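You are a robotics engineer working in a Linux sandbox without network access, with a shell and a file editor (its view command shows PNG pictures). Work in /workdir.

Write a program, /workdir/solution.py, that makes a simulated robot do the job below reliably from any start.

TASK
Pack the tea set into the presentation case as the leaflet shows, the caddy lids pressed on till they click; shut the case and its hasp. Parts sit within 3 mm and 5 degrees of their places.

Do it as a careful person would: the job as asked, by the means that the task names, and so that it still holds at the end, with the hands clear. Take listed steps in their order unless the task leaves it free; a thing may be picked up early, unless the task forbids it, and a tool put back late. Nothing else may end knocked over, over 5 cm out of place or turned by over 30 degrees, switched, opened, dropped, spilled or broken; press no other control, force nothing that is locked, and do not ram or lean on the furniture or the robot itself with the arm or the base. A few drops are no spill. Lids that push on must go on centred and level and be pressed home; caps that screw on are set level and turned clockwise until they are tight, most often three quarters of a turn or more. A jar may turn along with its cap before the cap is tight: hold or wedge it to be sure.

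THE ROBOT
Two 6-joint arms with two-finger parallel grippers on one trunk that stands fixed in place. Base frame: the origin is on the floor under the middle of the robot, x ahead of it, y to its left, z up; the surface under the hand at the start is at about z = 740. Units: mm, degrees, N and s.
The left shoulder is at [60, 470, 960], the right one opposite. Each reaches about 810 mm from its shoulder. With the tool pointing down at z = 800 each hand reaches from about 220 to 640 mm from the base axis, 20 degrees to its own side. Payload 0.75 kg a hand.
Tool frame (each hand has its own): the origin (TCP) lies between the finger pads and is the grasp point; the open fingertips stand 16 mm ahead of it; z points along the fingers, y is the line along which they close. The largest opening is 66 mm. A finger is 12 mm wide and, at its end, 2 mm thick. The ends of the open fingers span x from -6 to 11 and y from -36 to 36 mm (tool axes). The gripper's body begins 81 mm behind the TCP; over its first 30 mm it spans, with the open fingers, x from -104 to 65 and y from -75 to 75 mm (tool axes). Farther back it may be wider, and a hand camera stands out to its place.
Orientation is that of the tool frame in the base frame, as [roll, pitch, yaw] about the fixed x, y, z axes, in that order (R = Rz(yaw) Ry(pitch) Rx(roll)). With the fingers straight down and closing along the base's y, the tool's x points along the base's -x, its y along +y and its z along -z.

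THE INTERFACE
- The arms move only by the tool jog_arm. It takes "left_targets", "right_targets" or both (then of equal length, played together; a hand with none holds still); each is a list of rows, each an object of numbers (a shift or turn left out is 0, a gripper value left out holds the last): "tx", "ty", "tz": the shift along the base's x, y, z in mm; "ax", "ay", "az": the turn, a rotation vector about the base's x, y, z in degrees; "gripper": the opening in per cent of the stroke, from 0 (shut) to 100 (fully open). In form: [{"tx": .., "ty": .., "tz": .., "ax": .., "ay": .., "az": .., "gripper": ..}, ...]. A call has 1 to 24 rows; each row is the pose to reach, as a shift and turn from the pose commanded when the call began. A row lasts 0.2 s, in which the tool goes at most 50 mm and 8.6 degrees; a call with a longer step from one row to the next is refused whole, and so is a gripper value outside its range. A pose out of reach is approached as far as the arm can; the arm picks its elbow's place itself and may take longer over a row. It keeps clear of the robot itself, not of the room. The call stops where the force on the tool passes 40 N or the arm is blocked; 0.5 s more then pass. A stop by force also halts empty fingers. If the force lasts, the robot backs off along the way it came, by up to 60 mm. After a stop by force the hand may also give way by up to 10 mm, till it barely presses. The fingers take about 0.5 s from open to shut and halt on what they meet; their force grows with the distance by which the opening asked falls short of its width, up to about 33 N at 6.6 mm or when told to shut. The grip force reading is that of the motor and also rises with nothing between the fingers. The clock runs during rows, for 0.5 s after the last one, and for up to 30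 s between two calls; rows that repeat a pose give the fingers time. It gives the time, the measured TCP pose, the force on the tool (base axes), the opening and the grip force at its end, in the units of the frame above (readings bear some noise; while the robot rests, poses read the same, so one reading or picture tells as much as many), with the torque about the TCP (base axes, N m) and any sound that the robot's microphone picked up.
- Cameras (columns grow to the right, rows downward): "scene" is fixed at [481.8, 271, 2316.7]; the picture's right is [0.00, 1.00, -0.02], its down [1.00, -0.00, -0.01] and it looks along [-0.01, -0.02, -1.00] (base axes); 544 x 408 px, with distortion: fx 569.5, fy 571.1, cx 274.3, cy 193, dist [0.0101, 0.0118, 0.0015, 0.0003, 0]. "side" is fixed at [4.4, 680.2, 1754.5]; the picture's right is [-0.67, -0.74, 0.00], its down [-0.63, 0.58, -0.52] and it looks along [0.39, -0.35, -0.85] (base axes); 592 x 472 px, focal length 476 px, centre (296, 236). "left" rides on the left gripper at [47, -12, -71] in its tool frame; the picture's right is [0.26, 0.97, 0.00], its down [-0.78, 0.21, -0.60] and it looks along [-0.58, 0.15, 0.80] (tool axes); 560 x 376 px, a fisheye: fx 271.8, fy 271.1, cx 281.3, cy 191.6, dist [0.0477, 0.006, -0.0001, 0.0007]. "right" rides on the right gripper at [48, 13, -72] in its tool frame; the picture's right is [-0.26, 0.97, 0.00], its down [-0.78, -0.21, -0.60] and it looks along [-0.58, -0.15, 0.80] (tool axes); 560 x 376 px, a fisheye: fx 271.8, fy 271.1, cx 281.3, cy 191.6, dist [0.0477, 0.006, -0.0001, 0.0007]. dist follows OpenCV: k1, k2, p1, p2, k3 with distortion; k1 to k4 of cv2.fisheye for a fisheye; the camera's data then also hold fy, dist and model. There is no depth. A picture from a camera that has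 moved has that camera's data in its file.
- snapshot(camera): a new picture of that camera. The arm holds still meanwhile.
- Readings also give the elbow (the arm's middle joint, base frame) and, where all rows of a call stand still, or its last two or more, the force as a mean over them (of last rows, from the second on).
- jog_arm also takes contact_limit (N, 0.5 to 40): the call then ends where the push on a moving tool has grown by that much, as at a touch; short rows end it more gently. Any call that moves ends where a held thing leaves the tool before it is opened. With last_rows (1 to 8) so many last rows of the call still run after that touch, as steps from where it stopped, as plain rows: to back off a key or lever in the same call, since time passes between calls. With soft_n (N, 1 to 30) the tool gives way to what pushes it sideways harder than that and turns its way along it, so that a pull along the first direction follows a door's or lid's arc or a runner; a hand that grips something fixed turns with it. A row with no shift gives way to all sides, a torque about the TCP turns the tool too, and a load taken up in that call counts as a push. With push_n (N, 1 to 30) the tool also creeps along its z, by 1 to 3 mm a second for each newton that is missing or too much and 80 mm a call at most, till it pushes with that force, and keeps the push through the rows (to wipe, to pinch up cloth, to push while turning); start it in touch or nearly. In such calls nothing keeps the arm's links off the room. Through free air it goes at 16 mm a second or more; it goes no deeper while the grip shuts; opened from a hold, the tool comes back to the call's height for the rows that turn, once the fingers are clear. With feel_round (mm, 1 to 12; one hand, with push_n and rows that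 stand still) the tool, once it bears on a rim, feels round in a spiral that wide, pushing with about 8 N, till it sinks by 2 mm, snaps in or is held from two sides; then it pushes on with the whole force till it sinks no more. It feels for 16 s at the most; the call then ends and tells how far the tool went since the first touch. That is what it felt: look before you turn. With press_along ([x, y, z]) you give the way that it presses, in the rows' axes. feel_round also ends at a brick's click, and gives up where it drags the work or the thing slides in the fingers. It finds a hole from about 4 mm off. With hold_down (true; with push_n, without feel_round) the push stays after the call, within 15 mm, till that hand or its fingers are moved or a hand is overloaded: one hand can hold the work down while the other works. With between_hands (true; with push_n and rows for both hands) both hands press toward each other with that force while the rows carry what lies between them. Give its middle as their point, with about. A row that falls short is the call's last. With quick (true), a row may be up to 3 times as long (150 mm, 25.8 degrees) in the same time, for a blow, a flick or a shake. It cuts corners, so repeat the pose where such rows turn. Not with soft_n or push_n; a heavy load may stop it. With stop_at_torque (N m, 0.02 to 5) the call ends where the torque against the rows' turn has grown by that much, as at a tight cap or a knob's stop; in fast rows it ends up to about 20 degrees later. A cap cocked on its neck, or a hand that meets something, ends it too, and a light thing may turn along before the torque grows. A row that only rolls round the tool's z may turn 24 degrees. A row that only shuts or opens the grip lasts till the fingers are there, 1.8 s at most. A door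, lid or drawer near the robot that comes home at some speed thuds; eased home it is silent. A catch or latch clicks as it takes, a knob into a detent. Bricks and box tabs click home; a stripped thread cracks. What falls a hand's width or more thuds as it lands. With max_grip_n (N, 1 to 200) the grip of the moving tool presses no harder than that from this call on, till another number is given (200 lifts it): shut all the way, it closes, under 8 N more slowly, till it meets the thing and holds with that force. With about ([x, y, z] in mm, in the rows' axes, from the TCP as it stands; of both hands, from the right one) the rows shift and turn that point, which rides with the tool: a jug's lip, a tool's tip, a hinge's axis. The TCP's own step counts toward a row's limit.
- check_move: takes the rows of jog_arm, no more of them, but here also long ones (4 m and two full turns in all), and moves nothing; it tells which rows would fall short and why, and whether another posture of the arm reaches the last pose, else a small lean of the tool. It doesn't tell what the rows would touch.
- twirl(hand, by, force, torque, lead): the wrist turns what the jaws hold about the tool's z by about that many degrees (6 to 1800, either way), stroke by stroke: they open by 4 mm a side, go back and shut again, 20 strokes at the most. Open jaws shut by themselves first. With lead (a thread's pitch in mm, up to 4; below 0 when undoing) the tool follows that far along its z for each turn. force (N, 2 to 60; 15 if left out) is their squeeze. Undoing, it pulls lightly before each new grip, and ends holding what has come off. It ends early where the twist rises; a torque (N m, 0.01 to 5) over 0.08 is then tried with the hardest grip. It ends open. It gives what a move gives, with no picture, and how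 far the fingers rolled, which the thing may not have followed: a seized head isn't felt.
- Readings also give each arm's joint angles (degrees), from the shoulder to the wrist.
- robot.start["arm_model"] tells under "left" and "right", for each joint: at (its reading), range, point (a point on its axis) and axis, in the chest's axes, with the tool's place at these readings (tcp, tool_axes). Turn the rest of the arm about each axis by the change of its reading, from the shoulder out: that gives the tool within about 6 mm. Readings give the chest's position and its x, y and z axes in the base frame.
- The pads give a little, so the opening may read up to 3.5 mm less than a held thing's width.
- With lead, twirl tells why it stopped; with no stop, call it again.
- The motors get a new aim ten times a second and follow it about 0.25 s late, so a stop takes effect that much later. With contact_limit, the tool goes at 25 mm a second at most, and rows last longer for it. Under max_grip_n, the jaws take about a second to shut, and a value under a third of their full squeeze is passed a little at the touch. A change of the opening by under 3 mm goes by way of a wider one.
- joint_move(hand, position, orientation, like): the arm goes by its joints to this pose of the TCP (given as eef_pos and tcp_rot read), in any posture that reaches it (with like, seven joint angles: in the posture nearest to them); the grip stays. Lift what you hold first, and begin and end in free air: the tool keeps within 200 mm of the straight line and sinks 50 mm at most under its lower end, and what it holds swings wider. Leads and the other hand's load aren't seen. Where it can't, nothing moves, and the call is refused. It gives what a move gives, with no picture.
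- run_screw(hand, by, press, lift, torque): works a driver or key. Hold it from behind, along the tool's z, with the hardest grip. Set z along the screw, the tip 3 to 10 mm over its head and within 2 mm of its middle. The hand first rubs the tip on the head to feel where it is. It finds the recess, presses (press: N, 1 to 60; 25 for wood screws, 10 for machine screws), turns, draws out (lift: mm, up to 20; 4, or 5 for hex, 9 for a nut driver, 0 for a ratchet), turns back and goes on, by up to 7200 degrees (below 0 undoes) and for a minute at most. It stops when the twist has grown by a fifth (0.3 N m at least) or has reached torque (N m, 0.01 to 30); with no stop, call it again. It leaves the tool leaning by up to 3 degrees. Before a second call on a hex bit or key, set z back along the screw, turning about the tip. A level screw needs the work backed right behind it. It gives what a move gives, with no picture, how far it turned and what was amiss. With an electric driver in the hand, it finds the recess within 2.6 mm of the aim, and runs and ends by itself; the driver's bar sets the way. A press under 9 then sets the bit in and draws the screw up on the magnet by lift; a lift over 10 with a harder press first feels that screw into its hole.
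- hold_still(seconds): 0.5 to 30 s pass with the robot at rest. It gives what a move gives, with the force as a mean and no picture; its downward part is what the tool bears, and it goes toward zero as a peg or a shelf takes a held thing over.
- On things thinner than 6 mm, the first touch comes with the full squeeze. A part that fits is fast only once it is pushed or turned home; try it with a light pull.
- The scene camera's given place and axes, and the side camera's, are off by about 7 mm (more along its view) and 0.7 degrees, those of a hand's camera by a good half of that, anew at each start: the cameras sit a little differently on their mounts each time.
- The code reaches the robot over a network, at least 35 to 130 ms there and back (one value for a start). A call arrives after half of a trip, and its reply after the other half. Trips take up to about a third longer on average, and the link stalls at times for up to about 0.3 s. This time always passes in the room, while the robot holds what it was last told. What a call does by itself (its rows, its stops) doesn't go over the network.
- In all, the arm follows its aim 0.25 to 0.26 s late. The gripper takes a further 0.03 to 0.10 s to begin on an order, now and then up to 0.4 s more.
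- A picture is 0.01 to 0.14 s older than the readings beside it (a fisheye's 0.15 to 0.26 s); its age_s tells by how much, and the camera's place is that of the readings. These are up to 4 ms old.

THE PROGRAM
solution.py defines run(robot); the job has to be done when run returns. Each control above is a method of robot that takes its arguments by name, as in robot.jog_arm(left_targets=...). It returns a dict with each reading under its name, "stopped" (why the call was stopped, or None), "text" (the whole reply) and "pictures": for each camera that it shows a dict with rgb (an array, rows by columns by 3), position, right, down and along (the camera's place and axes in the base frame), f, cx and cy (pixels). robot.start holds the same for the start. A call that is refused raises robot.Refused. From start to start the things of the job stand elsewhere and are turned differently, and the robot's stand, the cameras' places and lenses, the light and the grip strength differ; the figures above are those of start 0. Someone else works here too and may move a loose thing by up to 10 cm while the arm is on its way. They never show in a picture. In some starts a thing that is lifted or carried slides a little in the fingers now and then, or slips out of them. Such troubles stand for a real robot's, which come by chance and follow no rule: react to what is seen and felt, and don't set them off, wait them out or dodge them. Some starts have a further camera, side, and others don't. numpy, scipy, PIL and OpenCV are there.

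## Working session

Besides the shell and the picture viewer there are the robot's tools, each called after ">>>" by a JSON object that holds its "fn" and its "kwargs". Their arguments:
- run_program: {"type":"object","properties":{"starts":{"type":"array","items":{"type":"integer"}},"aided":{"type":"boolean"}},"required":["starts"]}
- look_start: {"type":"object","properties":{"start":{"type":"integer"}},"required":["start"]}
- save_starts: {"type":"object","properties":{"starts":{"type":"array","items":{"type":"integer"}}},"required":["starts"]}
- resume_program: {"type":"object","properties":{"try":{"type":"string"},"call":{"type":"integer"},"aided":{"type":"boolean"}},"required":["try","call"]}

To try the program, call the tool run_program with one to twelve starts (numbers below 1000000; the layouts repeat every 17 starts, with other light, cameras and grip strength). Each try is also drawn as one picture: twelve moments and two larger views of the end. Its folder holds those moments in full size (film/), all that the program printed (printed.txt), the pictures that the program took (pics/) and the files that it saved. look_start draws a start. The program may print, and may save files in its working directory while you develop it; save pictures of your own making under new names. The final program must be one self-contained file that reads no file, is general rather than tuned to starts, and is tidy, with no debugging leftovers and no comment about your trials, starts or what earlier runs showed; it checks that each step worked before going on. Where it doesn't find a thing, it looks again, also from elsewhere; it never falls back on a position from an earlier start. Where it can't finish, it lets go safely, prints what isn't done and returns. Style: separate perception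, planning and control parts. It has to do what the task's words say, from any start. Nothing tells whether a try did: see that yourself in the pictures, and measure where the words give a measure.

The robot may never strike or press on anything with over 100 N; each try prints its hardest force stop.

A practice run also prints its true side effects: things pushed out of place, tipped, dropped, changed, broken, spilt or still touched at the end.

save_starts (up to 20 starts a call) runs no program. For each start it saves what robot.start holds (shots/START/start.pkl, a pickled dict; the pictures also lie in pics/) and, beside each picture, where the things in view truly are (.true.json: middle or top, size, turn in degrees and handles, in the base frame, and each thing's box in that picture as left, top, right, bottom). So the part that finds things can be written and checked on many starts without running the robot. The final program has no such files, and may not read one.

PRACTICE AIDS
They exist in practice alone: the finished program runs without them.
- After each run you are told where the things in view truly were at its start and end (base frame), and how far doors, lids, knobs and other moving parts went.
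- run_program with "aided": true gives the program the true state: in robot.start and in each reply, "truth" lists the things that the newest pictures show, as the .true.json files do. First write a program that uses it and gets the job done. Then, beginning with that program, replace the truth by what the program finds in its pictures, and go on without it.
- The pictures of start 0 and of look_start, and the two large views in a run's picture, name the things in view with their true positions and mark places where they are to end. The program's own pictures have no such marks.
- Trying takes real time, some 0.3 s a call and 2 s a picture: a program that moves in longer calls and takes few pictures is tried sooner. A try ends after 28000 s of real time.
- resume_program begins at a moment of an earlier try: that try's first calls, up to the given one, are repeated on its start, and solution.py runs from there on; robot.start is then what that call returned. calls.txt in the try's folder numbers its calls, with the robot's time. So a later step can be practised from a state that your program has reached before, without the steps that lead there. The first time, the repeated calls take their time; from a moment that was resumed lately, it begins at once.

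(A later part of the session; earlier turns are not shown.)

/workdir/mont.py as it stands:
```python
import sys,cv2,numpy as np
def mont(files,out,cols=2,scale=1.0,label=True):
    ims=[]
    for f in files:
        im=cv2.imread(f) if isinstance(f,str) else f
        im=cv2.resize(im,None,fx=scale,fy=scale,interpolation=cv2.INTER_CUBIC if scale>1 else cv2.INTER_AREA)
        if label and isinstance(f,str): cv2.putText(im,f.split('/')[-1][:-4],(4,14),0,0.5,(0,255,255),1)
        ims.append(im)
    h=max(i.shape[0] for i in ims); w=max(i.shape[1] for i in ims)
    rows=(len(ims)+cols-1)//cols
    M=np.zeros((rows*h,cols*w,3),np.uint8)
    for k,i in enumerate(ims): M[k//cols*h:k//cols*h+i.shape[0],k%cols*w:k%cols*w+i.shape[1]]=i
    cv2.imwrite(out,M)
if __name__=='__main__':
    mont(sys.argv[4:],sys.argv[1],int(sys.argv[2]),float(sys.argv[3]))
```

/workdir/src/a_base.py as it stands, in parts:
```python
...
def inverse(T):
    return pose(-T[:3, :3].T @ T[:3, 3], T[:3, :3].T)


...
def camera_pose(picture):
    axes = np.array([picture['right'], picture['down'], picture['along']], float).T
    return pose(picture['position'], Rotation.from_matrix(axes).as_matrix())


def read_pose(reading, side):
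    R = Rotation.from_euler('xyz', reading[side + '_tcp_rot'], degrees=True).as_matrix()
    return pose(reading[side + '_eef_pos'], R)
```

>>> {"fn": "run_program", "kwargs": {"starts": [9,13,14,10,3,4], "aided": true}}

```text
start 9: the program ran to its end; ended at 61 s after 46 calls; force stops 0; side effects: none; picture: runs/004_start9/film.png
truly, at the start (base frame, mm): presentation case middle [471.0, -30.0, 762.0], turned -90.0 degrees; teapot middle [570.0, 477.0, 765.0], turned -144.0 degrees; infuser middle [443.0, 200.0, 764.0], turned -156.0 degrees; teapot lid middle [275.0, 170.0, 756.0], turned -84.0 degrees; pitcher middle [359.0, 422.0, 773.0], turned 174.0 degrees; tea sieve middle [445.0, 327.0, 757.0], turned 31.0 degrees; red caddy middle [550.0, 279.0, 777.0], turned -43.0 degrees; green caddy middle [595.0, 372.0, 777.0], turned -44.0 degrees; bamboo saucer middle [299.0, 91.0, 747.0], turned -158.0 degrees; flowered cup middle [391.0, -499.0, 760.0], turned -42.0 degrees; bamboo saucer middle [334.0, -276.0, 755.0], turned 95.0 degrees; flowered cup middle [305.0, -141.0, 757.0], turned 135.0 degrees; bamboo saucer middle [283.0, -349.0, 753.0], turned 85.0 degrees; flowered cup middle [540.0, -321.0, 765.0], turned -151.0 degrees; bamboo saucer middle [383.0, -378.0, 755.0], turned 16.0 degrees; flowered cup middle [491.0, -526.0, 757.0], turned -1.0 degrees
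truly, at the end (base frame, mm): presentation case middle [471.0, -30.0, 762.0], turned -90.0 degrees; teapot middle [570.0, 477.0, 765.0], turned -144.0 degrees; infuser middle [443.0, 200.0, 764.0], turned -156.0 degrees; teapot lid middle [275.0, 170.0, 756.0], turned -84.0 degrees; pitcher middle [359.0, 422.0, 773.0], turned 174.0 degrees; tea sieve middle [445.0, 327.0, 757.0], turned 31.0 degrees; red caddy middle [550.0, 279.0, 777.0], turned -43.0 degrees; green caddy middle [595.0, 372.0, 777.0], turned -44.0 degrees; bamboo saucer middle [299.0, 91.0, 747.0], turned -158.0 degrees; flowered cup middle [391.0, -499.0, 760.0], turned -42.0 degrees; bamboo saucer middle [334.0, -276.0, 755.0], turned 95.0 degrees; flowered cup middle [305.0, -141.0, 757.0], turned 135.0 degrees; bamboo saucer middle [283.0, -349.0, 753.0], turned 85.0 degrees; flowered cup middle [540.0, -321.0, 765.0], turned -151.0 degrees; bamboo saucer middle [383.0, -378.0, 755.0], turned 16.0 degrees; flowered cup middle [491.0, -526.0, 757.0], turned -1.0 degrees
t [351.  75. 960.] 10.2 None err [-1.3 -0.1  3.5 -0.2  1.2 -0.2] F [-2.1, 3.5, 0.4] gap 65.7 0.0 
go left [351.  75. 900.] 11.8 None err [ 0.4 -1.2  5.9 -0.8  0.8 -0.3] F [0.4, -0.5, 3.4] gap 65.7 0.0 
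go left [351.  75. 850.] 13.5 None err [-1.   0.   8.  -0.8  0.7  0. ] F [1.1, -1.5, 3.2] gap 0.1 17.9 
go left [371.  25. 870.] 15.1 None err [-1.8  3.3 -4.3  0.3  1.3 -0.3] F [-3.5, 4.2, -1.2] gap 65.9 0.1 
go left [411.  65. 880.] 16.7 None err [-0.7  3.9 -7.6  0.3  1.6 -0.3] F [8.9, -9.2, -2.4] gap 32.8 0.1 
go left [341.  45. 920.] 19.4 None err [-1.5  1.6  3.1  0.1  1.5  0.4] F [-7.6, 12.7, -2.1] gap 65.9 0.1 
go left [341. 115. 880.] 22.8 None err [-2.1  1.  -4.1  0.4  0.9 -0.3] F [7.7, -9.3, -1.9] gap 65.9 0.1 
go left [341. 115. 880.] 26.4 None err [-2.6  2.2  0.8  0.6  1.9  0. ] F [-2.6, 1.7, 0.3] gap 65.9 0.1 
go left [351.  75. 900.] 28.8 None err [ 0.3  2.7  2.2 -0.5  1.   0. ] F [-5.0, 7.4, -1.1] gap 65.9 0.1 
go left [ 330.  200. 1030.] 30.8 None err [ 4.  -4.7 -0.1 -0.3  0.2 -0.4] F [7.0, -6.7, 2.0] gap 65.9 0.0 
go left [ 330.  560. 1060.] 33.4 None err [-0.1 -3.2  4.9 -1.1  0.1  0. ] F [-4.4, -1.8, -5.3] gap 65.9 0.1 
go right [ 330. -300. 1030.] 35.4 None err [-4.1 -3.   0.5  0.1  0.6  0.1] F [-6.0, -3.3, -3.1] gap 65.8 0.1 
go right [ 351. -105.  960.] 37.9 None err [-0.1 -3.2 -1.3  0.4  0.6 -0.3] F [-7.4, -8.5, -2.3] gap 65.8 0.1 
go right [ 351. -105.  900.] 39.5 None err [ 0.6 -2.3  3.3  0.7  0.4 -0.3] F [1.5, 1.8, 3.6] gap 65.8 0.1 
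go right [ 351. -105.  850.] 41.2 None err [ 1.3 -1.8  2.4  0.7  0.3 -0.1] F [1.1, 1.3, 4.4] gap 0.2 17.5 
go right [371. -55. 870.] 42.8 None err [ -2.9  -5.5 -11.9  -0.8   1.3   0.4] F [0.4, 1.7, -2.2] gap 66.0 0.1 
go right [411. -95. 880.] 44.4 None err [ -2.1  -3.5 -12.9  -0.8   1.3   0.3] F [8.9, 9.2, -3.5] gap 33.2 0.1 
go right [341. -75. 920.] 47.0 None err [-0.4 -2.8 -0.9  0.2  1.1 -0.6] F [-7.9, -10.5, -1.4] gap 65.9 0.0 
go right [ 341. -145.  880.] 50.5 None err [-2.8 -1.6 -6.9 -0.5  0.5  0.1] F [7.1, 8.3, -1.7] gap 65.9 0.0 
go right [ 341. -145.  880.] 54.1 None err [-3.9 -3.5 -4.4 -0.4  1.8  0.1] F [-3.3, -3.5, -1.7] gap 65.9 0.1 
go right [ 351. -105.  900.] 56.5 None err [-2.2 -3.8 -0.9  0.3  0.7  0.1] F [-5.4, -8.3, -0.4] gap 65.9 0.1 
go right [ 330. -200. 1030.] 58.6 None err [-0.5  1.8 -5.6 -0.5  0.6  0.5] F [4.1, 4.9, -0.2] gap 65.9 0.0 
go right [ 330. -560. 1060.] 61.1 None err [-3.4 -0.5 -2.4  0.9  0.2 -0.2] F [-6.8, 2.2, -4.1] gap 65.9 0.0 
T1 1797875936.3640249 99.7434868812561

start 13: the program ran to its end; ended at 61 s after 46 calls; force stops 0; side effects: none; picture: runs/004_start13/film.png
truly, at the start (base frame, mm): presentation case middle [471.0, 70.0, 762.0], turned -90.0 degrees; teapot middle [311.0, 467.0, 773.0], turned -153.0 degrees; infuser middle [422.0, 374.0, 764.0], turned -137.0 degrees; teapot lid middle [270.0, 375.0, 752.0], turned 99.0 degrees; pitcher middle [591.0, 316.0, 773.0], turned -70.0 degrees; tea sieve middle [501.0, 313.0, 757.0], turned -9.0 degrees; red caddy middle [312.0, 143.0, 769.0], turned 26.0 degrees; green caddy middle [560.0, 575.0, 769.0], turned 66.0 degrees; bamboo saucer middle [306.0, 62.0, 747.0], turned -72.0 degrees; flowered cup middle [437.0, -179.0, 765.0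], turned -13.0 degrees; bamboo saucer middle [294.0, -288.0, 755.0], turned -62.0 degrees; flowered cup middle [357.0, -400.0, 765.0], turned -144.0 degrees; bamboo saucer middle [579.0, -360.0, 755.0], turned 161.0 degrees; flowered cup middle [700.0, -104.0, 757.0], turned -117.0 degrees; bamboo saucer middle [732.0, -213.0, 747.0], turned -118.0 degrees; flowered cup middle [459.0, -262.0, 765.0], turned 46.0 degrees
truly, at the end (base frame, mm): presentation case middle [471.0, 70.0, 762.0], turned -90.0 degrees; teapot middle [311.0, 467.0, 773.0], turned -153.0 degrees; infuser middle [422.0, 374.0, 764.0], turned -137.0 degrees; teapot lid middle [270.0, 375.0, 752.0], turned 99.0 degrees; pitcher middle [591.0, 316.0, 773.0], turned -70.0 degrees; tea sieve middle [501.0, 313.0, 757.0], turned -9.0 degrees; red caddy middle [312.0, 143.0, 769.0], turned 26.0 degrees; green caddy middle [560.0, 575.0, 769.0], turned 66.0 degrees; bamboo saucer middle [306.0, 62.0, 747.0], turned -72.0 degrees; flowered cup middle [437.0, -179.0, 765.0], turned -13.0 degrees; bamboo saucer middle [294.0, -288.0, 755.0], turned -62.0 degrees; flowered cup middle [357.0, -400.0, 765.0], turned -144.0 degrees; bamboo saucer middle [579.0, -360.0, 755.0], turned 161.0 degrees; flowered cup middle [700.0, -104.0, 757.0], turned -117.0 degrees; bamboo saucer middle [732.0, -213.0, 747.0], turned -118.0 degrees; flowered cup middle [459.0, -262.0, 765.0], turned 46.0 degrees
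.0 
go left [351. 125. 960.] 9.9 None err [-1.   1.9  0.9 -0.3  0.9  0.3] F [-7.6, 8.0, -2.4] gap 66.1 0.1 
go left [351. 125. 900.] 11.5 None err [ 0.8  0.2  4.5 -0.6  0.5  0.3] F [1.3, -0.5, 4.0] gap 66.1 0.0 
go left [351. 125. 850.] 13.2 None err [ 0.4  0.4  5.5 -0.7  0.7  0.3] F [0.6, -1.7, 3.8] gap 0.2 26.3 
go left [371.  75. 870.] 14.8 None err [ -3.    5.5 -10.1   0.7   1.9  -0.1] F [2.3, -2.8, -3.0] gap 66.0 0.1 
go left [411. 115. 880.] 16.4 None err [-0.8  2.1 -8.9  0.5  1.6 -0.1] F [7.7, -8.0, -2.3] gap 33.1 0.1 
go left [341.  95. 920.] 19.1 None err [-1.6  2.5  0.8 -0.1  1.2  0.4] F [-7.4, 9.9, -2.0] gap 66.3 0.1 
go left [341. 165. 880.] 22.4 None err [-2.5  0.4 -4.4  0.2  0.7 -0.2] F [7.3, -7.9, -2.3] gap 66.3 0.1 
go left [341. 165. 880.] 26.1 None err [-3.6  2.8 -1.7  0.5  2.   0.3] F [-3.5, 3.5, -1.7] gap 66.3 0.0 
go left [351. 125. 900.] 28.5 None err [-1.5  4.4  1.2 -0.6  1.   0.2] F [-6.7, 8.3, -0.8] gap 66.3 0.1 
go left [ 330.  200. 1030.] 30.6 None err [-0.9  0.2 -8.4  0.7  0.9 -0.2] F [-0.7, -1.2, -6.3] gap 66.3 0.0 
go left [ 330.  560. 1060.] 33.2 None err [-3.1 -1.5  1.2 -1.   0.2  0.1] F [-6.1, -1.6, -4.1] gap 66.3 0.0 
go right [ 330. -300. 1030.] 35.1 None err [-3.8 -2.2  1.7  0.2  0.4 -0.1] F [-6.1, -4.1, -3.4] gap 66.2 0.1 
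go right [351. -55. 960.] 37.7 None err [-1.1 -2.2 -2.3 -0.1  0.8 -0.2] F [-7.3, -10.8, -3.5] gap 66.2 0.0 
go right [351. -55. 900.] 39.3 None err [-0.2 -1.6  2.2  0.4  0.4 -0.2] F [-0.7, -0.9, 2.7] gap 66.2 0.1 
go right [351. -55. 850.] 40.9 None err [ 0.2 -1.4  3.5  0.7  0.1 -0.3] F [0.6, 1.0, 4.2] gap 0.0 26.2 
go right [371.  -5. 870.] 42.6 None err [-1.2 -5.6 -7.1 -0.5  1.1 -0. ] F [0.1, -1.2, -1.0] gap 66.0 0.1 
go right [411. -45. 880.] 44.2 None err [ -0.9  -4.1 -13.3  -0.9   1.4   0.2] F [8.4, 9.7, -3.1] gap 33.0 0.0 
go right [341. -25. 920.] 46.8 None err [-1.2 -0.7 -1.2 -0.3  1.5 -0.3] F [-9.2, -15.0, -2.0] gap 66.0 0.0 
go right [341. -95. 880.] 50.3 None err [-3.2 -0.5 -8.6 -0.9  0.6  0.5] F [7.1, 9.8, -2.2] gap 66.0 0.0 
go right [341. -95. 880.] 53.9 None err [-3.6 -3.1 -5.5 -0.8  1.9 -0.3] F [-3.8, -3.6, -2.7] gap 66.0 0.0 
go right [351. -55. 900.] 56.4 None err [-1.1 -3.2 -1.2  0.2  0.8  0.1] F [-6.9, -10.1, -0.7] gap 66.0 0.0 
go right [ 330. -200. 1030.] 58.4 None err [ 1.6  4.  -3.1 -0.2 -0.2  0.4] F [6.7, 6.2, 1.5] gap 66.0 0.0 
go right [ 330. -560. 1060.] 61.0 None err [-2.1  1.4  0.9  0.8  0.2 -0.2] F [-5.7, 3.2, -4.8] gap 66.0 0.0 
T1 1797875937.4299645 100.78052806854248

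start 14: the program ran to its end; ended at 64 s after 46 calls; force stops 0; side effects: none; picture: runs/004_start14/film.png
truly, at the start (base frame, mm): presentation case middle [486.0, -34.0, 762.0], turned -88.0 degrees; teapot middle [296.0, 421.0, 773.0], turned 49.0 degrees; infuser middle [318.0, 242.0, 764.0], turned -132.0 degrees; teapot lid middle [288.0, 86.0, 752.0], turned -108.0 degrees; pitcher middle [437.0, 485.0, 765.0], turned 157.0 degrees; tea sieve middle [466.0, 205.0, 757.0], turned 142.0 degrees; red caddy middle [549.0, 483.0, 769.0], turned -168.0 degrees; green caddy middle [497.0, 354.0, 777.0], turned 160.0 degrees; bamboo saucer middle [327.0, -331.0, 755.0], turned 77.0 degrees; flowered cup middle [343.0, -515.0, 759.0], turned 157.0 degrees; bamboo saucer middle [298.0, -55.0, 747.0], turned 22.0 degrees; flowered cup middle [651.0, -343.0, 759.0], turned 151.0 degrees; bamboo saucer middle [523.0, -337.0, 755.0], turned 1.0 degrees; flowered cup middle [683.0, -260.0, 757.0], turned 97.0 degrees; bamboo saucer middle [474.0, -493.0, 753.0], turned 175.0 degrees; flowered cup middle [417.0, -346.0, 765.0], turned 160.0 degrees
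truly, at the end (base frame, mm): presentation case middle [486.0, -34.0, 762.0], turned -88.0 degrees; teapot middle [296.0, 421.0, 773.0], turned 49.0 degrees; infuser middle [318.0, 242.0, 764.0], turned -132.0 degrees; teapot lid middle [288.0, 86.0, 752.0], turned -108.0 degrees; pitcher middle [437.0, 485.0, 765.0], turned 157.0 degrees; tea sieve middle [466.0, 205.0, 757.0], turned 142.0 degrees; red caddy middle [549.0, 483.0, 769.0], turned -168.0 degrees; green caddy middle [497.0, 354.0, 777.0], turned 160.0 degrees; bamboo saucer middle [327.0, -331.0, 755.0], turned 77.0 degrees; flowered cup middle [343.0, -515.0, 759.0], turned 157.0 degrees; bamboo saucer middle [298.0, -55.0, 747.0], turned 22.0 degrees; flowered cup middle [651.0, -343.0, 759.0], turned 151.0 degrees; bamboo saucer middle [523.0, -337.0, 755.0], turned 1.0 degrees; flowered cup middle [683.0, -260.0, 757.0], turned 97.0 degrees; bamboo saucer middle [474.0, -493.0, 753.0], turned 175.0 degrees; flowered cup middle [417.0, -346.0, 765.0], turned 160.0 degrees
left [366.  73. 960.] 10.4 None err [-3.   2.8  0.6 -0.4  0.7  0.2] F [-7.6, 7.8, -2.4] gap 65.9 0.0 
go left [366.  73. 900.] 12.1 None err [-2.1  1.8  5.3 -0.5  0.5 -0. ] F [0.4, -1.7, 3.4] gap 65.9 0.1 
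go left [366.  73. 850.] 13.9 None err [-2.6  2.4  6.4 -0.7  0.6 -0.1] F [0.6, -1.8, 2.7] gap 0.0 19.3 
go left [386.  23. 870.] 15.8 None err [-3.1  6.6 -3.2  0.7  1.6  0.1] F [-1.5, 2.5, -1.0] gap 65.9 0.1 
go left [426.  63. 880.] 17.6 None err [-1.9  3.4 -8.6  0.8  1.7  0. ] F [7.5, -7.9, -3.0] gap 32.6 0.1 
go left [356.  43. 920.] 20.4 None err [-0.5  1.5  1.4 -0.   1.2  0.3] F [-8.7, 12.6, -1.6] gap 66.1 0.1 
go left [356. 113. 880.] 23.9 None err [-4.1  1.7 -6.3  0.5  1.  -0.4] F [6.6, -8.7, -2.3] gap 66.1 0.2 
go left [356. 113. 880.] 27.7 None err [-3.1  3.4 -2.8  0.6  1.8  0.3] F [-3.1, 3.5, -2.8] gap 66.1 0.1 
go left [366.  73. 900.] 30.3 None err [-1.   5.5  0.2 -0.3  1.  -0.1] F [-5.8, 7.6, -0.1] gap 66.1 0.0 
go left [ 330.  200. 1030.] 32.5 None err [ 3.3 -3.6  1.  -0.1  0.2 -0.2] F [6.8, -7.0, 1.3] gap 66.1 0.0 
go left [ 330.  560. 1060.] 35.2 None err [-1.1 -0.1 -0.1 -1.1  0.2  0.2] F [-5.8, -2.2, -4.2] gap 66.1 0.1 
go right [ 330. -300. 1030.] 37.2 None err [-3.2 -3.8 -1.6  0.2  0.6  0.1] F [-5.7, -3.3, -2.4] gap 66.0 0.1 
go right [ 366. -107.  960.] 39.8 None err [-1.9 -1.3 -4.5  0.1  0.7 -0.1] F [-7.8, -8.3, -2.5] gap 66.0 0.0 
go right [ 366. -107.  900.] 41.6 None err [ 2.4  0.3  1.9  0.5  0.4 -0.1] F [0.7, 1.6, 4.0] gap 66.0 0.1 
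go right [ 366. -107.  850.] 43.4 None err [ 1.7 -0.3  3.8  0.5  0.5 -0.2] F [2.1, 1.3, 3.4] gap 0.0 21.5 
go right [386. -57. 870.] 45.2 None err [-2.4 -2.8 -9.8 -0.8  1.5  0.2] F [-0.8, -1.0, -1.5] gap 65.8 0.1 
go right [426. -97. 880.] 47.0 None err [ -2.3   0.1 -10.6  -0.7   1.3   0.2] F [9.3, 8.5, -1.9] gap 32.7 0.1 
go right [356. -77. 920.] 49.7 None err [-2.7 -2.6 -2.3  0.1  1.  -0.3] F [-6.2, -7.6, -1.0] gap 65.9 0.1 
go right [ 356. -147.  880.] 53.3 None err [-3.  -0.7 -8.  -0.8  0.8  0.3] F [7.6, 7.8, -2.2] gap 65.9 0.2 
go right [ 356. -147.  880.] 57.0 None err [-4.  -4.6 -7.2 -0.7  1.9 -0.3] F [-0.4, -0.5, -2.4] gap 65.9 0.0 
go right [ 366. -107.  900.] 59.6 None err [-1.1 -4.  -1.7  0.3  0.5 -0.1] F [-6.6, -8.0, -2.0] gap 65.9 0.0 
go right [ 330. -200. 1030.] 61.8 None err [ 0.   3.1 -4.4 -0.3  0.4  0.2] F [6.2, 6.9, 0.0] gap 65.9 0.1 
go right [ 330. -560. 1060.] 64.4 None err [-2.8  1.3 -1.9  0.7  0.2 -0.3] F [-5.1, 1.2, -5.3] gap 65.9 0.0 
T1 1797875962.4647691 93.37822318077087

start 10: the program ran to its end; ended at 63 s after 46 calls; force stops 0; side effects: none; picture: runs/004_start10/film.png
truly, at the start (base frame, mm): presentation case middle [497.0, 68.0, 762.0], turned -92.0 degrees; teapot middle [485.0, 483.0, 773.0], turned -162.0 degrees; infuser middle [426.0, 349.0, 764.0], turned -69.0 degrees; teapot lid middle [269.0, 427.0, 752.0], turned -8.0 degrees; pitcher middle [597.0, 384.0, 773.0], turned 121.0 degrees; tea sieve middle [312.0, 124.0, 749.0], turned -102.0 degrees; red caddy middle [298.0, 246.0, 774.0], turned 39.0 degrees; green caddy middle [285.0, 579.0, 769.0], turned 174.0 degrees; bamboo saucer middle [305.0, -177.0, 755.0], turned -102.0 degrees; flowered cup middle [515.0, -165.0, 765.0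], turned -90.0 degrees; bamboo saucer middle [298.0, 22.0, 747.0], turned 101.0 degrees; flowered cup middle [340.0, -438.0, 757.0], turned 87.0 degrees; bamboo saucer middle [445.0, -233.0, 755.0], turned -101.0 degrees; flowered cup middle [652.0, -189.0, 759.0], turned -27.0 degrees; bamboo saucer middle [302.0, -340.0, 755.0], turned -174.0 degrees; flowered cup middle [601.0, -305.0, 765.0], turned 165.0 degrees
truly, at the end (base frame, mm): presentation case middle [497.0, 68.0, 762.0], turned -92.0 degrees; teapot middle [485.0, 483.0, 773.0], turned -162.0 degrees; infuser middle [426.0, 349.0, 764.0], turned -69.0 degrees; teapot lid middle [269.0, 427.0, 752.0], turned -8.0 degrees; pitcher middle [597.0, 384.0, 773.0], turned 121.0 degrees; tea sieve middle [312.0, 124.0, 749.0], turned -102.0 degrees; red caddy middle [298.0, 246.0, 774.0], turned 39.0 degrees; green caddy middle [285.0, 579.0, 769.0], turned 174.0 degrees; bamboo saucer middle [305.0, -177.0, 755.0], turned -102.0 degrees; flowered cup middle [515.0, -165.0, 765.0], turned -90.0 degrees; bamboo saucer middle [298.0, 22.0, 747.0], turned 101.0 degrees; flowered cup middle [340.0, -438.0, 757.0], turned 87.0 degrees; bamboo saucer middle [445.0, -233.0, 755.0], turned -101.0 degrees; flowered cup middle [652.0, -189.0, 759.0], turned -27.0 degrees; bamboo saucer middle [302.0, -340.0, 755.0], turned -174.0 degrees; flowered cup middle [601.0, -305.0, 765.0], turned 165.0 degrees

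go left [377. 124. 960.] 10.2 None err [-1.4  2.   0.6 -0.3  0.9  0.2] F [-6.8, 7.8, -2.3] gap 66.1 0.1 
go left [377. 124. 900.] 11.9 None err [ 0.   0.7  6.1 -0.6  0.5  0. ] F [0.4, -0.9, 3.0] gap 66.1 0.0 
go left [377. 124. 850.] 13.6 None err [-0.9  0.9  5.4 -1.   0.5 -0.2] F [1.9, -1.1, 3.1] gap 0.0 20.6 
go left [397.  74. 870.] 15.3 None err [-1.8  2.7 -5.4  0.3  1.2 -0.1] F [4.8, -4.7, -0.6] gap 65.7 0.1 
go left [437. 114. 880.] 17.0 None err [-0.7  3.  -8.1  0.3  1.6 -0.4] F [8.4, -8.7, -2.4] gap 32.8 0.0 
go left [367.  94. 920.] 19.7 None err [-1.4  2.1  1.7 -0.3  1.5  0.5] F [-8.1, 10.2, -2.2] gap 65.8 0.0 
go left [367. 164. 880.] 23.2 None err [-2.5  0.7 -3.7  0.4  0.6 -0.3] F [8.8, -8.2, -0.8] gap 65.8 0.2 
go left [367. 164. 880.] 26.9 None err [-3.6  2.7 -0.9  0.2  2.  -0.1] F [-6.1, 3.9, -1.0] gap 65.8 0.1 
go left [377. 124. 900.] 29.4 None err [-1.8  3.4  1.8 -0.5  0.9 -0.2] F [-6.9, 7.9, -1.5] gap 65.8 0.1 
go left [ 330.  200. 1030.] 31.4 None err [ 1.7 -1.8 -1.4 -0.1  0.2 -0.6] F [6.1, -6.3, 1.4] gap 65.8 0.1 
go left [ 330.  560. 1060.] 34.0 None err [-1.2 -1.3  3.6 -1.   0.2 -0.2] F [-5.7, -1.5, -4.7] gap 65.8 0.1 
go right [ 330. -300. 1030.] 36.0 None err [-4.5 -2.3 -0.2  0.3  0.6  0.2] F [-5.8, -4.0, -2.4] gap 66.1 0.2 
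go right [377. -56. 960.] 38.6 None err [-2.6 -1.9 -2.7  0.1  0.9 -0.3] F [-8.5, -11.0, -3.3] gap 66.1 0.1 
go right [377. -56. 900.] 40.3 None err [-1.   0.6  3.1  0.6  0.6 -0.1] F [0.9, 1.4, 3.5] gap 66.1 0.0 
go right [377. -56. 850.] 42.0 None err [-1.5 -1.   2.3  0.5  0.6  0. ] F [0.8, 1.6, 3.3] gap 0.0 20.2 
go right [397.  -6. 870.] 43.7 None err [ -3.6  -7.1 -11.8  -0.9   1.8   0.1] F [-2.9, -3.1, -1.9] gap 66.1 0.0 
go right [437. -46. 880.] 45.4 None err [ -1.6  -5.2 -14.9  -0.9   1.7   0.1] F [9.2, 8.8, -3.2] gap 32.9 0.1 
go right [367. -26. 920.] 48.1 None err [-1.3 -2.3 -1.6 -0.2  1.5 -0.3] F [-3.9, -6.0, 0.5] gap 66.0 0.0 
go right [367. -96. 880.] 51.6 None err [ -3.   -1.8 -10.1  -0.6   0.8   0.2] F [7.9, 10.5, -2.3] gap 66.0 0.1 
go right [367. -96. 880.] 55.4 None err [-4.1 -3.4 -5.9 -0.9  1.9 -0.1] F [-3.1, -3.3, -1.9] gap 66.0 0.0 
go right [377. -56. 900.] 57.9 None err [-1.8 -3.2 -1.7  0.3  1.   0.1] F [-7.6, -10.4, -0.6] gap 66.0 0.0 
go right [ 330. -200. 1030.] 60.0 None err [ 1.8  2.4 -4.3 -0.1  0.4  0.4] F [7.3, 7.2, 2.2] gap 66.0 0.2 
go right [ 330. -560. 1060.] 62.6 None err [-2.8  1.4 -0.4  0.9  0.3 -0. ] F [-6.2, 1.0, -4.5] gap 66.0 0.0 
T1 1797875937.437626 100.79239916801453

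start 3: the program ran to its end; ended at 61 s after 46 calls; force stops 0; side effects: none; picture: runs/004_start3/film.png
truly, at the start (base frame, mm): presentation case middle [521.0, 20.0, 762.0], turned -90.0 degrees; teapot middle [356.0, 286.0, 773.0], turned -147.0 degrees; infuser middle [598.0, 255.0, 764.0], turned 56.0 degrees; teapot lid middle [506.0, 322.0, 760.0], turned -47.0 degrees; pitcher middle [406.0, 383.0, 773.0], turned 7.0 degrees; tea sieve middle [598.0, 532.0, 749.0], turned 171.0 degrees; red caddy middle [586.0, 393.0, 777.0], turned 163.0 degrees; green caddy middle [318.0, 392.0, 769.0], turned 156.0 degrees; bamboo saucer middle [512.0, -291.0, 755.0], turned -178.0 degrees; flowered cup middle [348.0, -109.0, 757.0], turned 157.0 degrees; bamboo saucer middle [379.0, -334.0, 755.0], turned 75.0 degrees; flowered cup middle [765.0, -260.0, 757.0], turned 16.0 degrees; bamboo saucer middle [527.0, -199.0, 755.0], turned -45.0 degrees; flowered cup middle [312.0, -240.0, 759.0], turned -35.0 degrees; bamboo saucer middle [638.0, -409.0, 755.0], turned 30.0 degrees; flowered cup middle [535.0, -456.0, 759.0], turned 0.0 degrees
truly, at the end (base frame, mm): presentation case middle [521.0, 20.0, 762.0], turned -90.0 degrees; teapot middle [356.0, 286.0, 773.0], turned -147.0 degrees; infuser middle [598.0, 255.0, 764.0], turned 56.0 degrees; teapot lid middle [506.0, 322.0, 760.0], turned -47.0 degrees; pitcher middle [406.0, 383.0, 773.0], turned 7.0 degrees; tea sieve middle [598.0, 532.0, 749.0], turned 171.0 degrees; red caddy middle [586.0, 393.0, 777.0], turned 163.0 degrees; green caddy middle [318.0, 392.0, 769.0], turned 156.0 degrees; bamboo saucer middle [512.0, -291.0, 755.0], turned -178.0 degrees; flowered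 cup middle [348.0, -109.0, 757.0], turned 157.0 degrees; bamboo saucer middle [379.0, -334.0, 755.0], turned 75.0 degrees; flowered cup middle [765.0, -260.0, 757.0], turned 16.0 degrees; bamboo saucer middle [527.0, -199.0, 755.0], turned -45.0 degrees; flowered cup middle [312.0, -240.0, 759.0], turned -35.0 degrees; bamboo saucer middle [638.0, -409.0, 755.0], turned 30.0 degrees; flowered cup middle [535.0, -456.0, 759.0], turned 0.0 degrees
o left [401. 100. 960.] 10.4 None err [-3.1  4.2  2.9 -0.4  1.1  0.4] F [-8.6, 9.7, -2.5] gap 66.0 0.0 
go left [401. 100. 900.] 12.0 None err [-1.2  2.4  8.9 -0.7  0.8  0.3] F [1.5, -2.0, 3.6] gap 66.0 0.1 
go left [401. 100. 850.] 13.7 None err [-0.3  1.6  8.8 -0.7  0.7  0. ] F [0.7, -0.2, 4.1] gap 0.1 22.6 
go left [421.  50. 870.] 15.4 None err [-4.   4.8 -6.9  0.6  1.8 -0.2] F [4.4, -4.9, -2.1] gap 66.0 0.0 
go left [461.  90. 880.] 17.0 None err [-0.7  3.7 -8.   0.3  1.8 -0.6] F [9.5, -9.0, -3.2] gap 32.8 0.1 
go left [391.  70. 920.] 19.7 None err [-2.3  0.5  2.8 -0.1  1.6  0.2] F [-10.6, 12.1, -2.9] gap 66.0 0.0 
go left [391. 140. 880.] 23.1 None err [-2.2  2.1 -5.   0.1  0.7 -0.3] F [9.0, -8.1, -1.2] gap 66.0 0.0 
go left [391. 140. 880.] 26.8 None err [-3.8  3.7  0.   0.4  2.1  0.1] F [-5.7, 6.0, -1.5] gap 66.0 0.0 
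go left [401. 100. 900.] 29.2 None err [-3.   3.8  2.5 -0.4  1.1 -0.2] F [-6.4, 6.1, -0.2] gap 66.0 0.1 
go left [ 330.  200. 1030.] 31.0 None err [ 1.1 -5.9  0.8 -0.5  0.1 -0.6] F [5.4, -7.0, 2.0] gap 66.0 0.0 
go left [ 330.  560. 1060.] 33.6 None err [-3.1 -0.1  4.  -1.2  0.2  0. ] F [-5.0, -1.9, -5.3] gap 66.0 0.1 
go right [ 330. -300. 1030.] 35.5 None err [-4.8 -1.7 -0.8  0.5  0.6  0.1] F [-5.3, -2.5, -2.8] gap 66.0 0.0 
go right [401. -80. 960.] 38.1 None err [-0.8 -1.9 -2.1  0.1  0.9 -0.1] F [-9.2, -11.3, -3.1] gap 66.0 0.0 
go right [401. -80. 900.] 39.8 None err [ 1.2  0.1  4.2  0.4  0.6 -0.2] F [1.6, 1.7, 3.5] gap 66.0 0.0 
go right [401. -80. 850.] 41.4 None err [ 0.2 -0.9  5.5  0.6  0.4 -0.3] F [1.5, 0.7, 3.8] gap 0.2 25.1 
go right [421. -30. 870.] 43.0 None err [-4.3 -4.6 -8.8 -0.9  1.7 -0. ] F [-2.8, -2.1, -2.1] gap 65.9 0.2 
go right [461. -70. 880.] 44.6 None err [ -2.3  -1.3 -10.9  -0.8   1.9   0.2] F [9.3, 10.0, -3.0] gap 32.8 0.1 
go right [391. -50. 920.] 47.3 None err [-2.3  0.5 -2.4 -0.2  1.3 -0.4] F [-11.0, -14.0, -2.9] gap 66.1 0.1 
go right [ 391. -120.  880.] 50.7 None err [ -2.6  -1.8 -10.4  -0.5   0.8   0.3] F [9.1, 10.1, -2.0] gap 66.1 0.1 
go right [ 391. -120.  880.] 54.3 None err [-4.8 -3.6 -7.3 -0.6  1.9 -0.2] F [1.1, 1.9, -3.0] gap 66.1 0.1 
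go right [401. -80. 900.] 56.7 None err [-1.6 -4.8 -2.5  0.1  1.1  0.2] F [-7.1, -9.0, -1.6] gap 66.1 0.0 
go right [ 330. -200. 1030.] 58.9 None err [-0.3  2.4 -3.7  0.1  0.1  0.4] F [6.9, 6.8, 1.0] gap 66.1 0.0 
go right [ 330. -560. 1060.] 61.5 None err [-2.3  3.6  1.2  1.1  0.2 -0.2] F [-5.7, 2.0, -4.3] gap 66.1 0.1 
T1 1797875960.3486123 91.99337720870972

start 4: the program ran to its end; ended at 60 s after 46 calls; force stops 0; side effects: none; picture: runs/004_start4/film.png
truly, at the start (base frame, mm): presentation case middle [544.0, 14.0, 762.0], turned -87.0 degrees; teapot middle [355.0, 380.0, 773.0], turned 176.0 degrees; infuser middle [329.0, 175.0, 756.0], turned -148.0 degrees; teapot lid middle [659.0, 247.0, 760.0], turned 9.0 degrees; pitcher middle [468.0, 525.0, 765.0], turned -10.0 degrees; tea sieve middle [359.0, 91.0, 749.0], turned -154.0 degrees; red caddy middle [450.0, 220.0, 777.0], turned -176.0 degrees; green caddy middle [448.0, 361.0, 777.0], turned -180.0 degrees; bamboo saucer middle [342.0, -76.0, 747.0], turned 111.0 degrees; flowered cup middle [311.0, -163.0, 759.0], turned -117.0 degrees; bamboo saucer middle [479.0, -321.0, 755.0], turned -110.0 degrees; flowered cup middle [699.0, -421.0, 759.0], turned 57.0 degrees; bamboo saucer middle [452.0, -207.0, 755.0], turned 177.0 degrees; flowered cup middle [607.0, -259.0, 765.0], turned 98.0 degrees; bamboo saucer middle [544.0, -474.0, 747.0], turned -44.0 degrees; flowered cup middle [348.0, -295.0, 765.0], turned -81.0 degrees
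truly, at the end (base frame, mm): presentation case middle [544.0, 14.0, 762.0], turned -87.0 degrees; teapot middle [355.0, 380.0, 773.0], turned 176.0 degrees; infuser middle [329.0, 175.0, 756.0], turned -148.0 degrees; teapot lid middle [659.0, 247.0, 760.0], turned 9.0 degrees; pitcher middle [468.0, 525.0, 765.0], turned -10.0 degrees; tea sieve middle [359.0, 91.0, 749.0], turned -154.0 degrees; red caddy middle [450.0, 220.0, 777.0], turned -176.0 degrees; green caddy middle [448.0, 361.0, 777.0], turned -180.0 degrees; bamboo saucer middle [342.0, -76.0, 747.0], turned 111.0 degrees; flowered cup middle [311.0, -163.0, 759.0], turned -117.0 degrees; bamboo saucer middle [479.0, -321.0, 755.0], turned -110.0 degrees; flowered cup middle [699.0, -421.0, 759.0], turned 57.0 degrees; bamboo saucer middle [452.0, -207.0, 755.0], turned 177.0 degrees; flowered cup middle [607.0, -259.0, 765.0], turned 98.0 degrees; bamboo saucer middle [544.0, -474.0, 747.0], turned -44.0 degrees; flowered cup middle [348.0, -295.0, 765.0], turned -81.0 degrees
.] 9.6 None err [-2.3  1.4 -0.1 -0.5  0.9  0.3] F [-9.0, 10.3, -2.8] gap 66.1 0.1 
go left [424.  97. 900.] 11.2 None err [-0.9 -0.4  6.1 -0.8  0.6  0.1] F [1.7, -0.3, 3.0] gap 66.1 0.1 
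go left [424.  97. 850.] 12.9 None err [-2.6  1.3  4.6 -0.8  0.5  0.2] F [0.8, -0.4, 2.4] gap 0.0 25.7 
go left [444.  47. 870.] 14.5 None err [-4.4  4.2 -7.6  0.4  1.6 -0.2] F [0.2, -0.1, -1.3] gap 65.8 0.0 
go left [484.  87. 880.] 16.1 None err [ -2.    3.2 -12.6   0.7   1.7  -0.4] F [10.9, -8.2, -3.3] gap 33.0 0.1 
go left [414.  67. 920.] 18.8 None err [ 0.4  0.6 -0.2 -0.2  1.2  0.4] F [-11.2, 13.0, -2.5] gap 66.0 0.1 
go left [414. 137. 880.] 22.2 None err [ -2.6   0.5 -10.2   0.7   1.1  -0.2] F [9.4, -9.5, -1.8] gap 66.0 0.0 
go left [414. 137. 880.] 25.8 None err [-4.5  2.9 -8.   0.6  2.2  0.2] F [-1.2, 1.0, -3.3] gap 66.0 0.0 
go left [424.  97. 900.] 28.2 None err [-1.6  2.4  0.3 -0.3  0.8 -0.2] F [-7.6, 8.0, -0.6] gap 66.0 0.1 
go left [ 330.  200. 1030.] 30.0 None err [ 1.4 -3.6 -4.1 -0.1  0.4 -0.6] F [6.0, -6.4, 1.8] gap 66.0 0.0 
go left [ 330.  560. 1060.] 32.6 None err [-1.5 -1.7  0.6 -1.   0.2  0. ] F [-4.6, -1.6, -3.4] gap 66.0 0.1 
go right [ 330. -300. 1030.] 34.5 None err [-2.4 -1.9 -0.9  0.   0.3 -0.1] F [-6.0, -3.3, -2.3] gap 66.1 0.0 
go right [424. -83. 960.] 37.1 None err [-2.7 -1.6 -2.3  0.3  0.7 -0.3] F [-9.5, -11.5, -3.3] gap 66.1 0.0 
go right [424. -83. 900.] 38.7 None err [-2.7 -2.   1.   0.5  0.4 -0.3] F [1.6, 2.2, 3.5] gap 66.1 0.1 
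go right [424. -83. 850.] 40.3 None err [-1.8 -0.9  3.3  0.6  0.2 -0.4] F [0.6, 1.6, 3.2] gap 0.2 23.1 
go right [444. -33. 870.] 42.0 None err [ -4.   -5.3 -10.8  -0.5   1.6  -0.1] F [-3.7, -3.5, -1.8] gap 66.2 0.0 
go right [484. -73. 880.] 43.7 None err [ -1.1  -4.9 -15.6  -0.8   1.8   0.2] F [10.5, 10.5, -3.4] gap 32.8 0.1 
go right [414. -53. 920.] 46.3 None err [ 0.4 -1.3 -1.4  0.3  1.1 -0.5] F [-9.7, -10.1, -1.7] gap 66.3 0.0 
go right [ 414. -123.  880.] 49.8 None err [ -3.6  -1.1 -11.1  -0.9   0.8   0.2] F [10.3, 10.1, -2.2] gap 66.3 0.2 
go right [ 414. -123.  880.] 53.4 None err [-3.6 -3.1 -9.5 -0.6  1.8 -0.4] F [-0.5, -1.3, -3.1] gap 66.3 0.0 
go right [424. -83. 900.] 55.8 None err [-0.5 -1.6 -1.6  0.3  0.6  0. ] F [-9.7, -9.6, -1.8] gap 66.3 0.0 
go right [ 330. -200. 1030.] 57.6 None err [ 1.1  4.3 -3.1 -0.1  0.2  0.6] F [6.0, 7.5, 0.5] gap 66.3 0.0 
go right [ 330. -560. 1060.] 60.2 None err [-2.3  2.3  0.4  0.7  0.   0.1] F [-5.0, 0.8, -5.3] gap 66.3 0.1 
T1 1797875936.5118961 99.8949453830719
```

```bash
cd /workdir; grep -h '^T[01]' runs/*/printed.txt; ls runs
```

```text
T0 1797875836.6452277
T1 1797875937.437626 100.79239916801453
T0 1797875836.649437
T1 1797875937.4299645 100.78052806854248
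T0 1797875869.086547
T1 1797875962.4647691 93.37822318077087
T0 1797875868.3552358
T1 1797875960.3486123 91.99337720870972
T0 1797875836.6169517
T1 1797875936.5118961 99.8949453830719
T0 1797875836.6205387
T1 1797875936.3640249 99.7434868812561
002_start3
003_start0
004_start10
004_start13
004_start14
004_start3
004_start4
004_start9
```

```bash
cd /workdir; P=runs/004_start13/pics; python3 mont.py v/a.png 3 1 $(ls $P/0*_left.png | tail -9 | sed -n '1,3p;5,7p') $(ls $P/0*_right.png | tail -9 | sed -n '1p;3p;5p')
```

```text
(no output)
```

View /workdir/v/a.png

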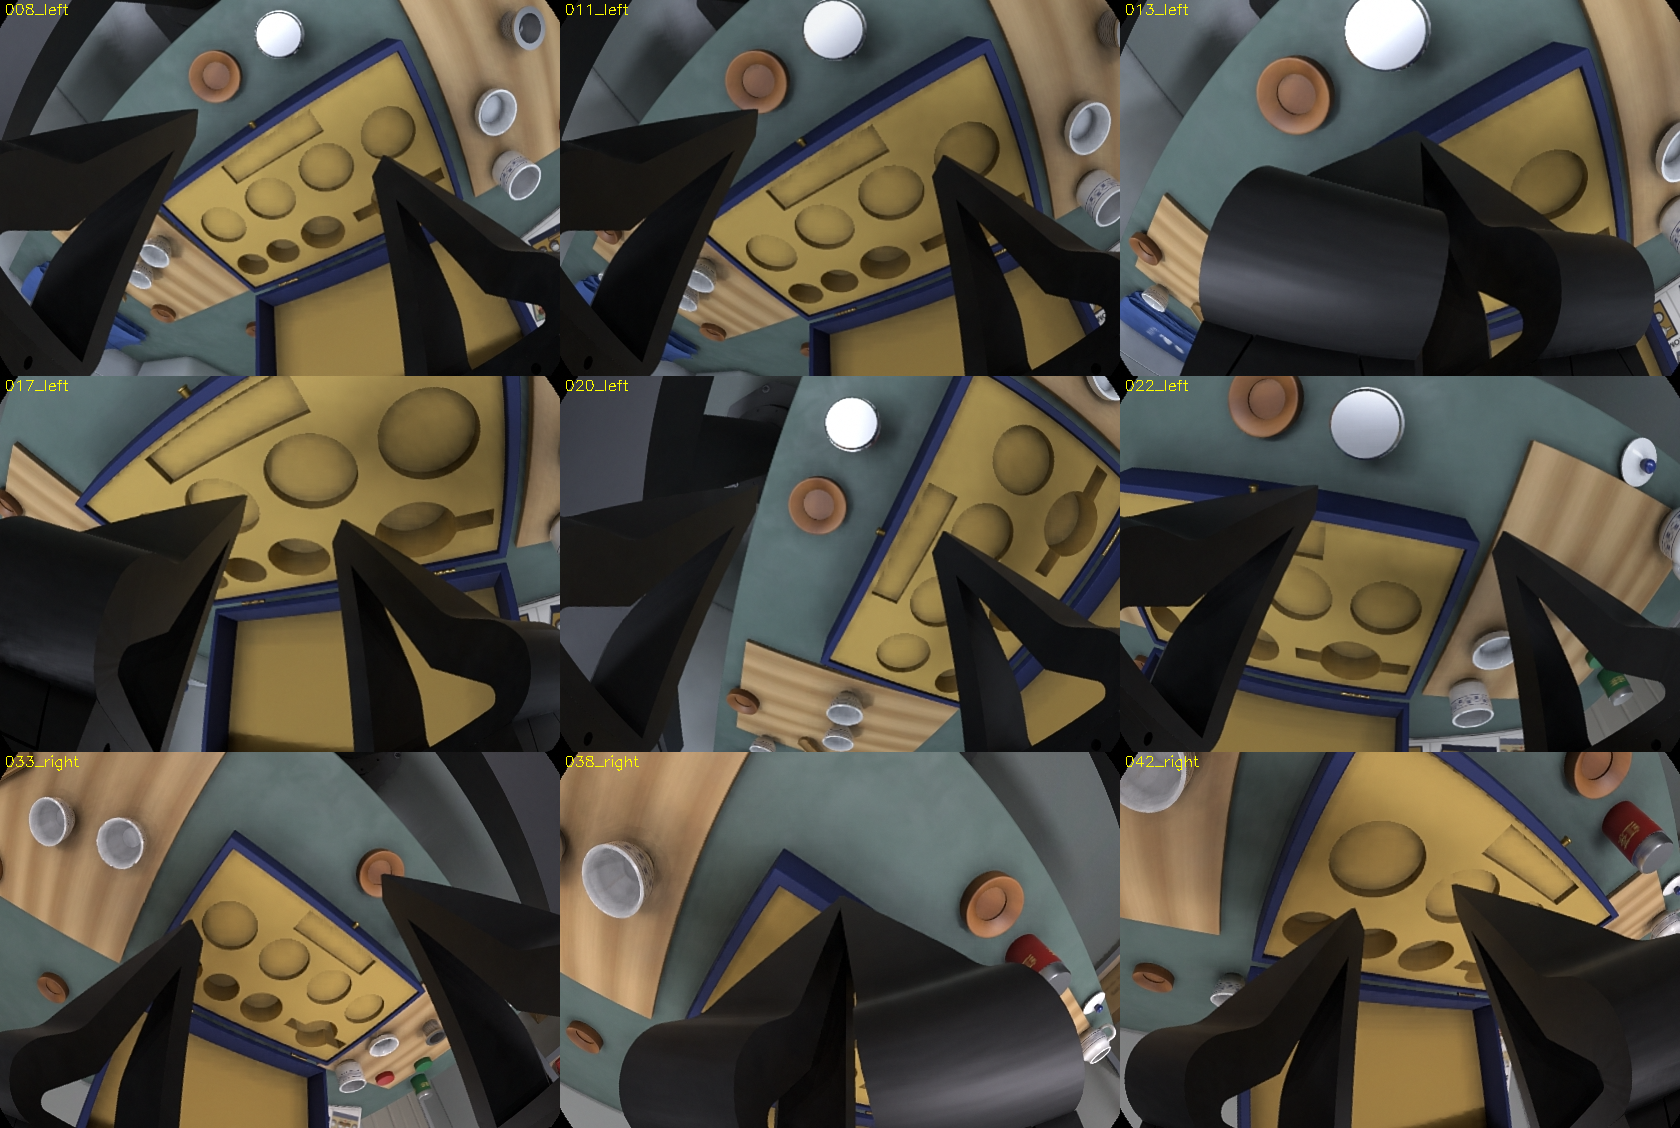

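```bash
cd /workdir; cat > dev.py <<'EOF'
import sys,glob,json,pickle,os
def load_src(*names):
    g={}
    for n in names or sorted(glob.glob('/workdir/src/*.py')):
        exec(compile(open(n).read(),n,'exec'),g)
    return g
def shot(i): return pickle.load(open(f'/workdir/shots/{i}/start.pkl','rb'))
def shot_truth(i):
    d={}
    for f in glob.glob(f'/workdir/shots/{i}/pics/*.true.json'):
        for t in json.load(open(f))['things']: d[(t['name'],tuple(t['centre']))]=t
    return list(d.values())
EOF
python3 -c "
from dev import *; globals().update(load_src())
np.set_printoptions(suppress=True,precision=2,linewidth=200)
for i in range(17):
    s=shot(i)
    for side in ('left','right'):
        p=s['pictures'][side]; X=inverse(read_pose(s,side))@camera_pose(p)
        if side=='left' or i<3: print(i,side,X[:3,3],X[:3,2],X[:3,0],p['f'],p['cx'],p['cy'],p['rgb'].shape,p.get('model'))
from mont import mont
mont([f'shots/{i}/pics/000_left.png' for i in range(1,17)],'v/a.png',4,0.75,False)
"
```

```text
0 left [ 47.53 -12.08 -69.53] [-0.58  0.15  0.8 ] [0.26 0.97 0.  ] 271.8 281.3 191.6 (376, 560, 3) fisheye
0 right [ 47.48  11.76 -71.76] [-0.58 -0.15  0.8 ] [-0.26  0.97  0.  ] 271.8 281.3 191.6 (376, 560, 3) fisheye
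1 left [ 48.02 -12.72 -70.96] [-0.58  0.15  0.8 ] [ 0.26  0.97 -0.  ] 271.8 281.3 191.6 (376, 560, 3) fisheye
1 right [ 49.09  11.78 -71.64] [-0.58 -0.15  0.8 ] [-0.26  0.97 -0.  ] 271.8 281.3 191.6 (376, 560, 3) fisheye
2 left [ 47.64 -12.94 -70.96] [-0.58  0.15  0.8 ] [ 0.26  0.97 -0.  ] 271.8 281.3 191.6 (376, 560, 3) fisheye
2 right [ 49.48  12.07 -71.45] [-0.58 -0.15  0.8 ] [-0.26  0.97 -0.  ] 271.8 281.3 191.6 (376, 560, 3) fisheye
3 left [ 48.88 -12.53 -71.3 ] [-0.58  0.15  0.8 ] [0.26 0.97 0.  ] 271.8 281.3 191.6 (376, 560, 3) fisheye
4 left [ 48.4  -13.12 -71.24] [-0.58  0.15  0.8 ] [ 0.26  0.97 -0.  ] 271.8 281.3 191.6 (376, 560, 3) fisheye
5 left [ 48.1  -12.42 -71.23] [-0.58  0.15  0.8 ] [ 0.26  0.97 -0.  ] 271.8 281.3 191.6 (376, 560, 3) fisheye
6 left [ 48.7  -13.14 -71.02] [-0.58  0.15  0.8 ] [ 0.25  0.97 -0.  ] 271.8 281.3 191.6 (376, 560, 3) fisheye
7 left [ 48.47 -12.18 -70.96] [-0.58  0.15  0.8 ] [0.26 0.97 0.  ] 271.8 281.3 191.6 (376, 560, 3) fisheye
8 left [ 48.79 -13.48 -71.09] [-0.58  0.15  0.8 ] [0.26 0.97 0.  ] 271.8 281.3 191.6 (376, 560, 3) fisheye
9 left [ 47.77 -13.18 -71.07] [-0.58  0.15  0.8 ] [ 0.26  0.97 -0.  ] 271.8 281.3 191.6 (376, 560, 3) fisheye
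10 left [ 48.38 -12.49 -71.54] [-0.58  0.15  0.8 ] [0.26 0.97 0.  ] 271.8 281.3 191.6 (376, 560, 3) fisheye
11 left [ 48.52 -13.04 -71.14] [-0.58  0.15  0.8 ] [ 0.26  0.97 -0.  ] 271.8 281.3 191.6 (376, 560, 3) fisheye
12 left [ 48.38 -12.45 -71.38] [-0.58  0.15  0.8 ] [0.25 0.97 0.  ] 271.8 281.3 191.6 (376, 560, 3) fisheye
13 left [ 47.92 -13.2  -70.79] [-0.58  0.15  0.8 ] [ 0.26  0.97 -0.  ] 271.8 281.3 191.6 (376, 560, 3) fisheye
14 left [ 48.38 -13.09 -71.45] [-0.58  0.15  0.8 ] [ 0.26  0.97 -0.  ] 271.8 281.3 191.6 (376, 560, 3) fisheye
15 left [ 48.45 -13.03 -71.16] [-0.58  0.16  0.8 ] [ 0.26  0.97 -0.  ] 271.8 281.3 191.6 (376, 560, 3) fisheye
16 left [ 47.65 -12.91 -71.22] [-0.58  0.15  0.8 ] [ 0.26  0.97 -0.  ] 271.8 281.3 191.6 (376, 560, 3) fisheye
```

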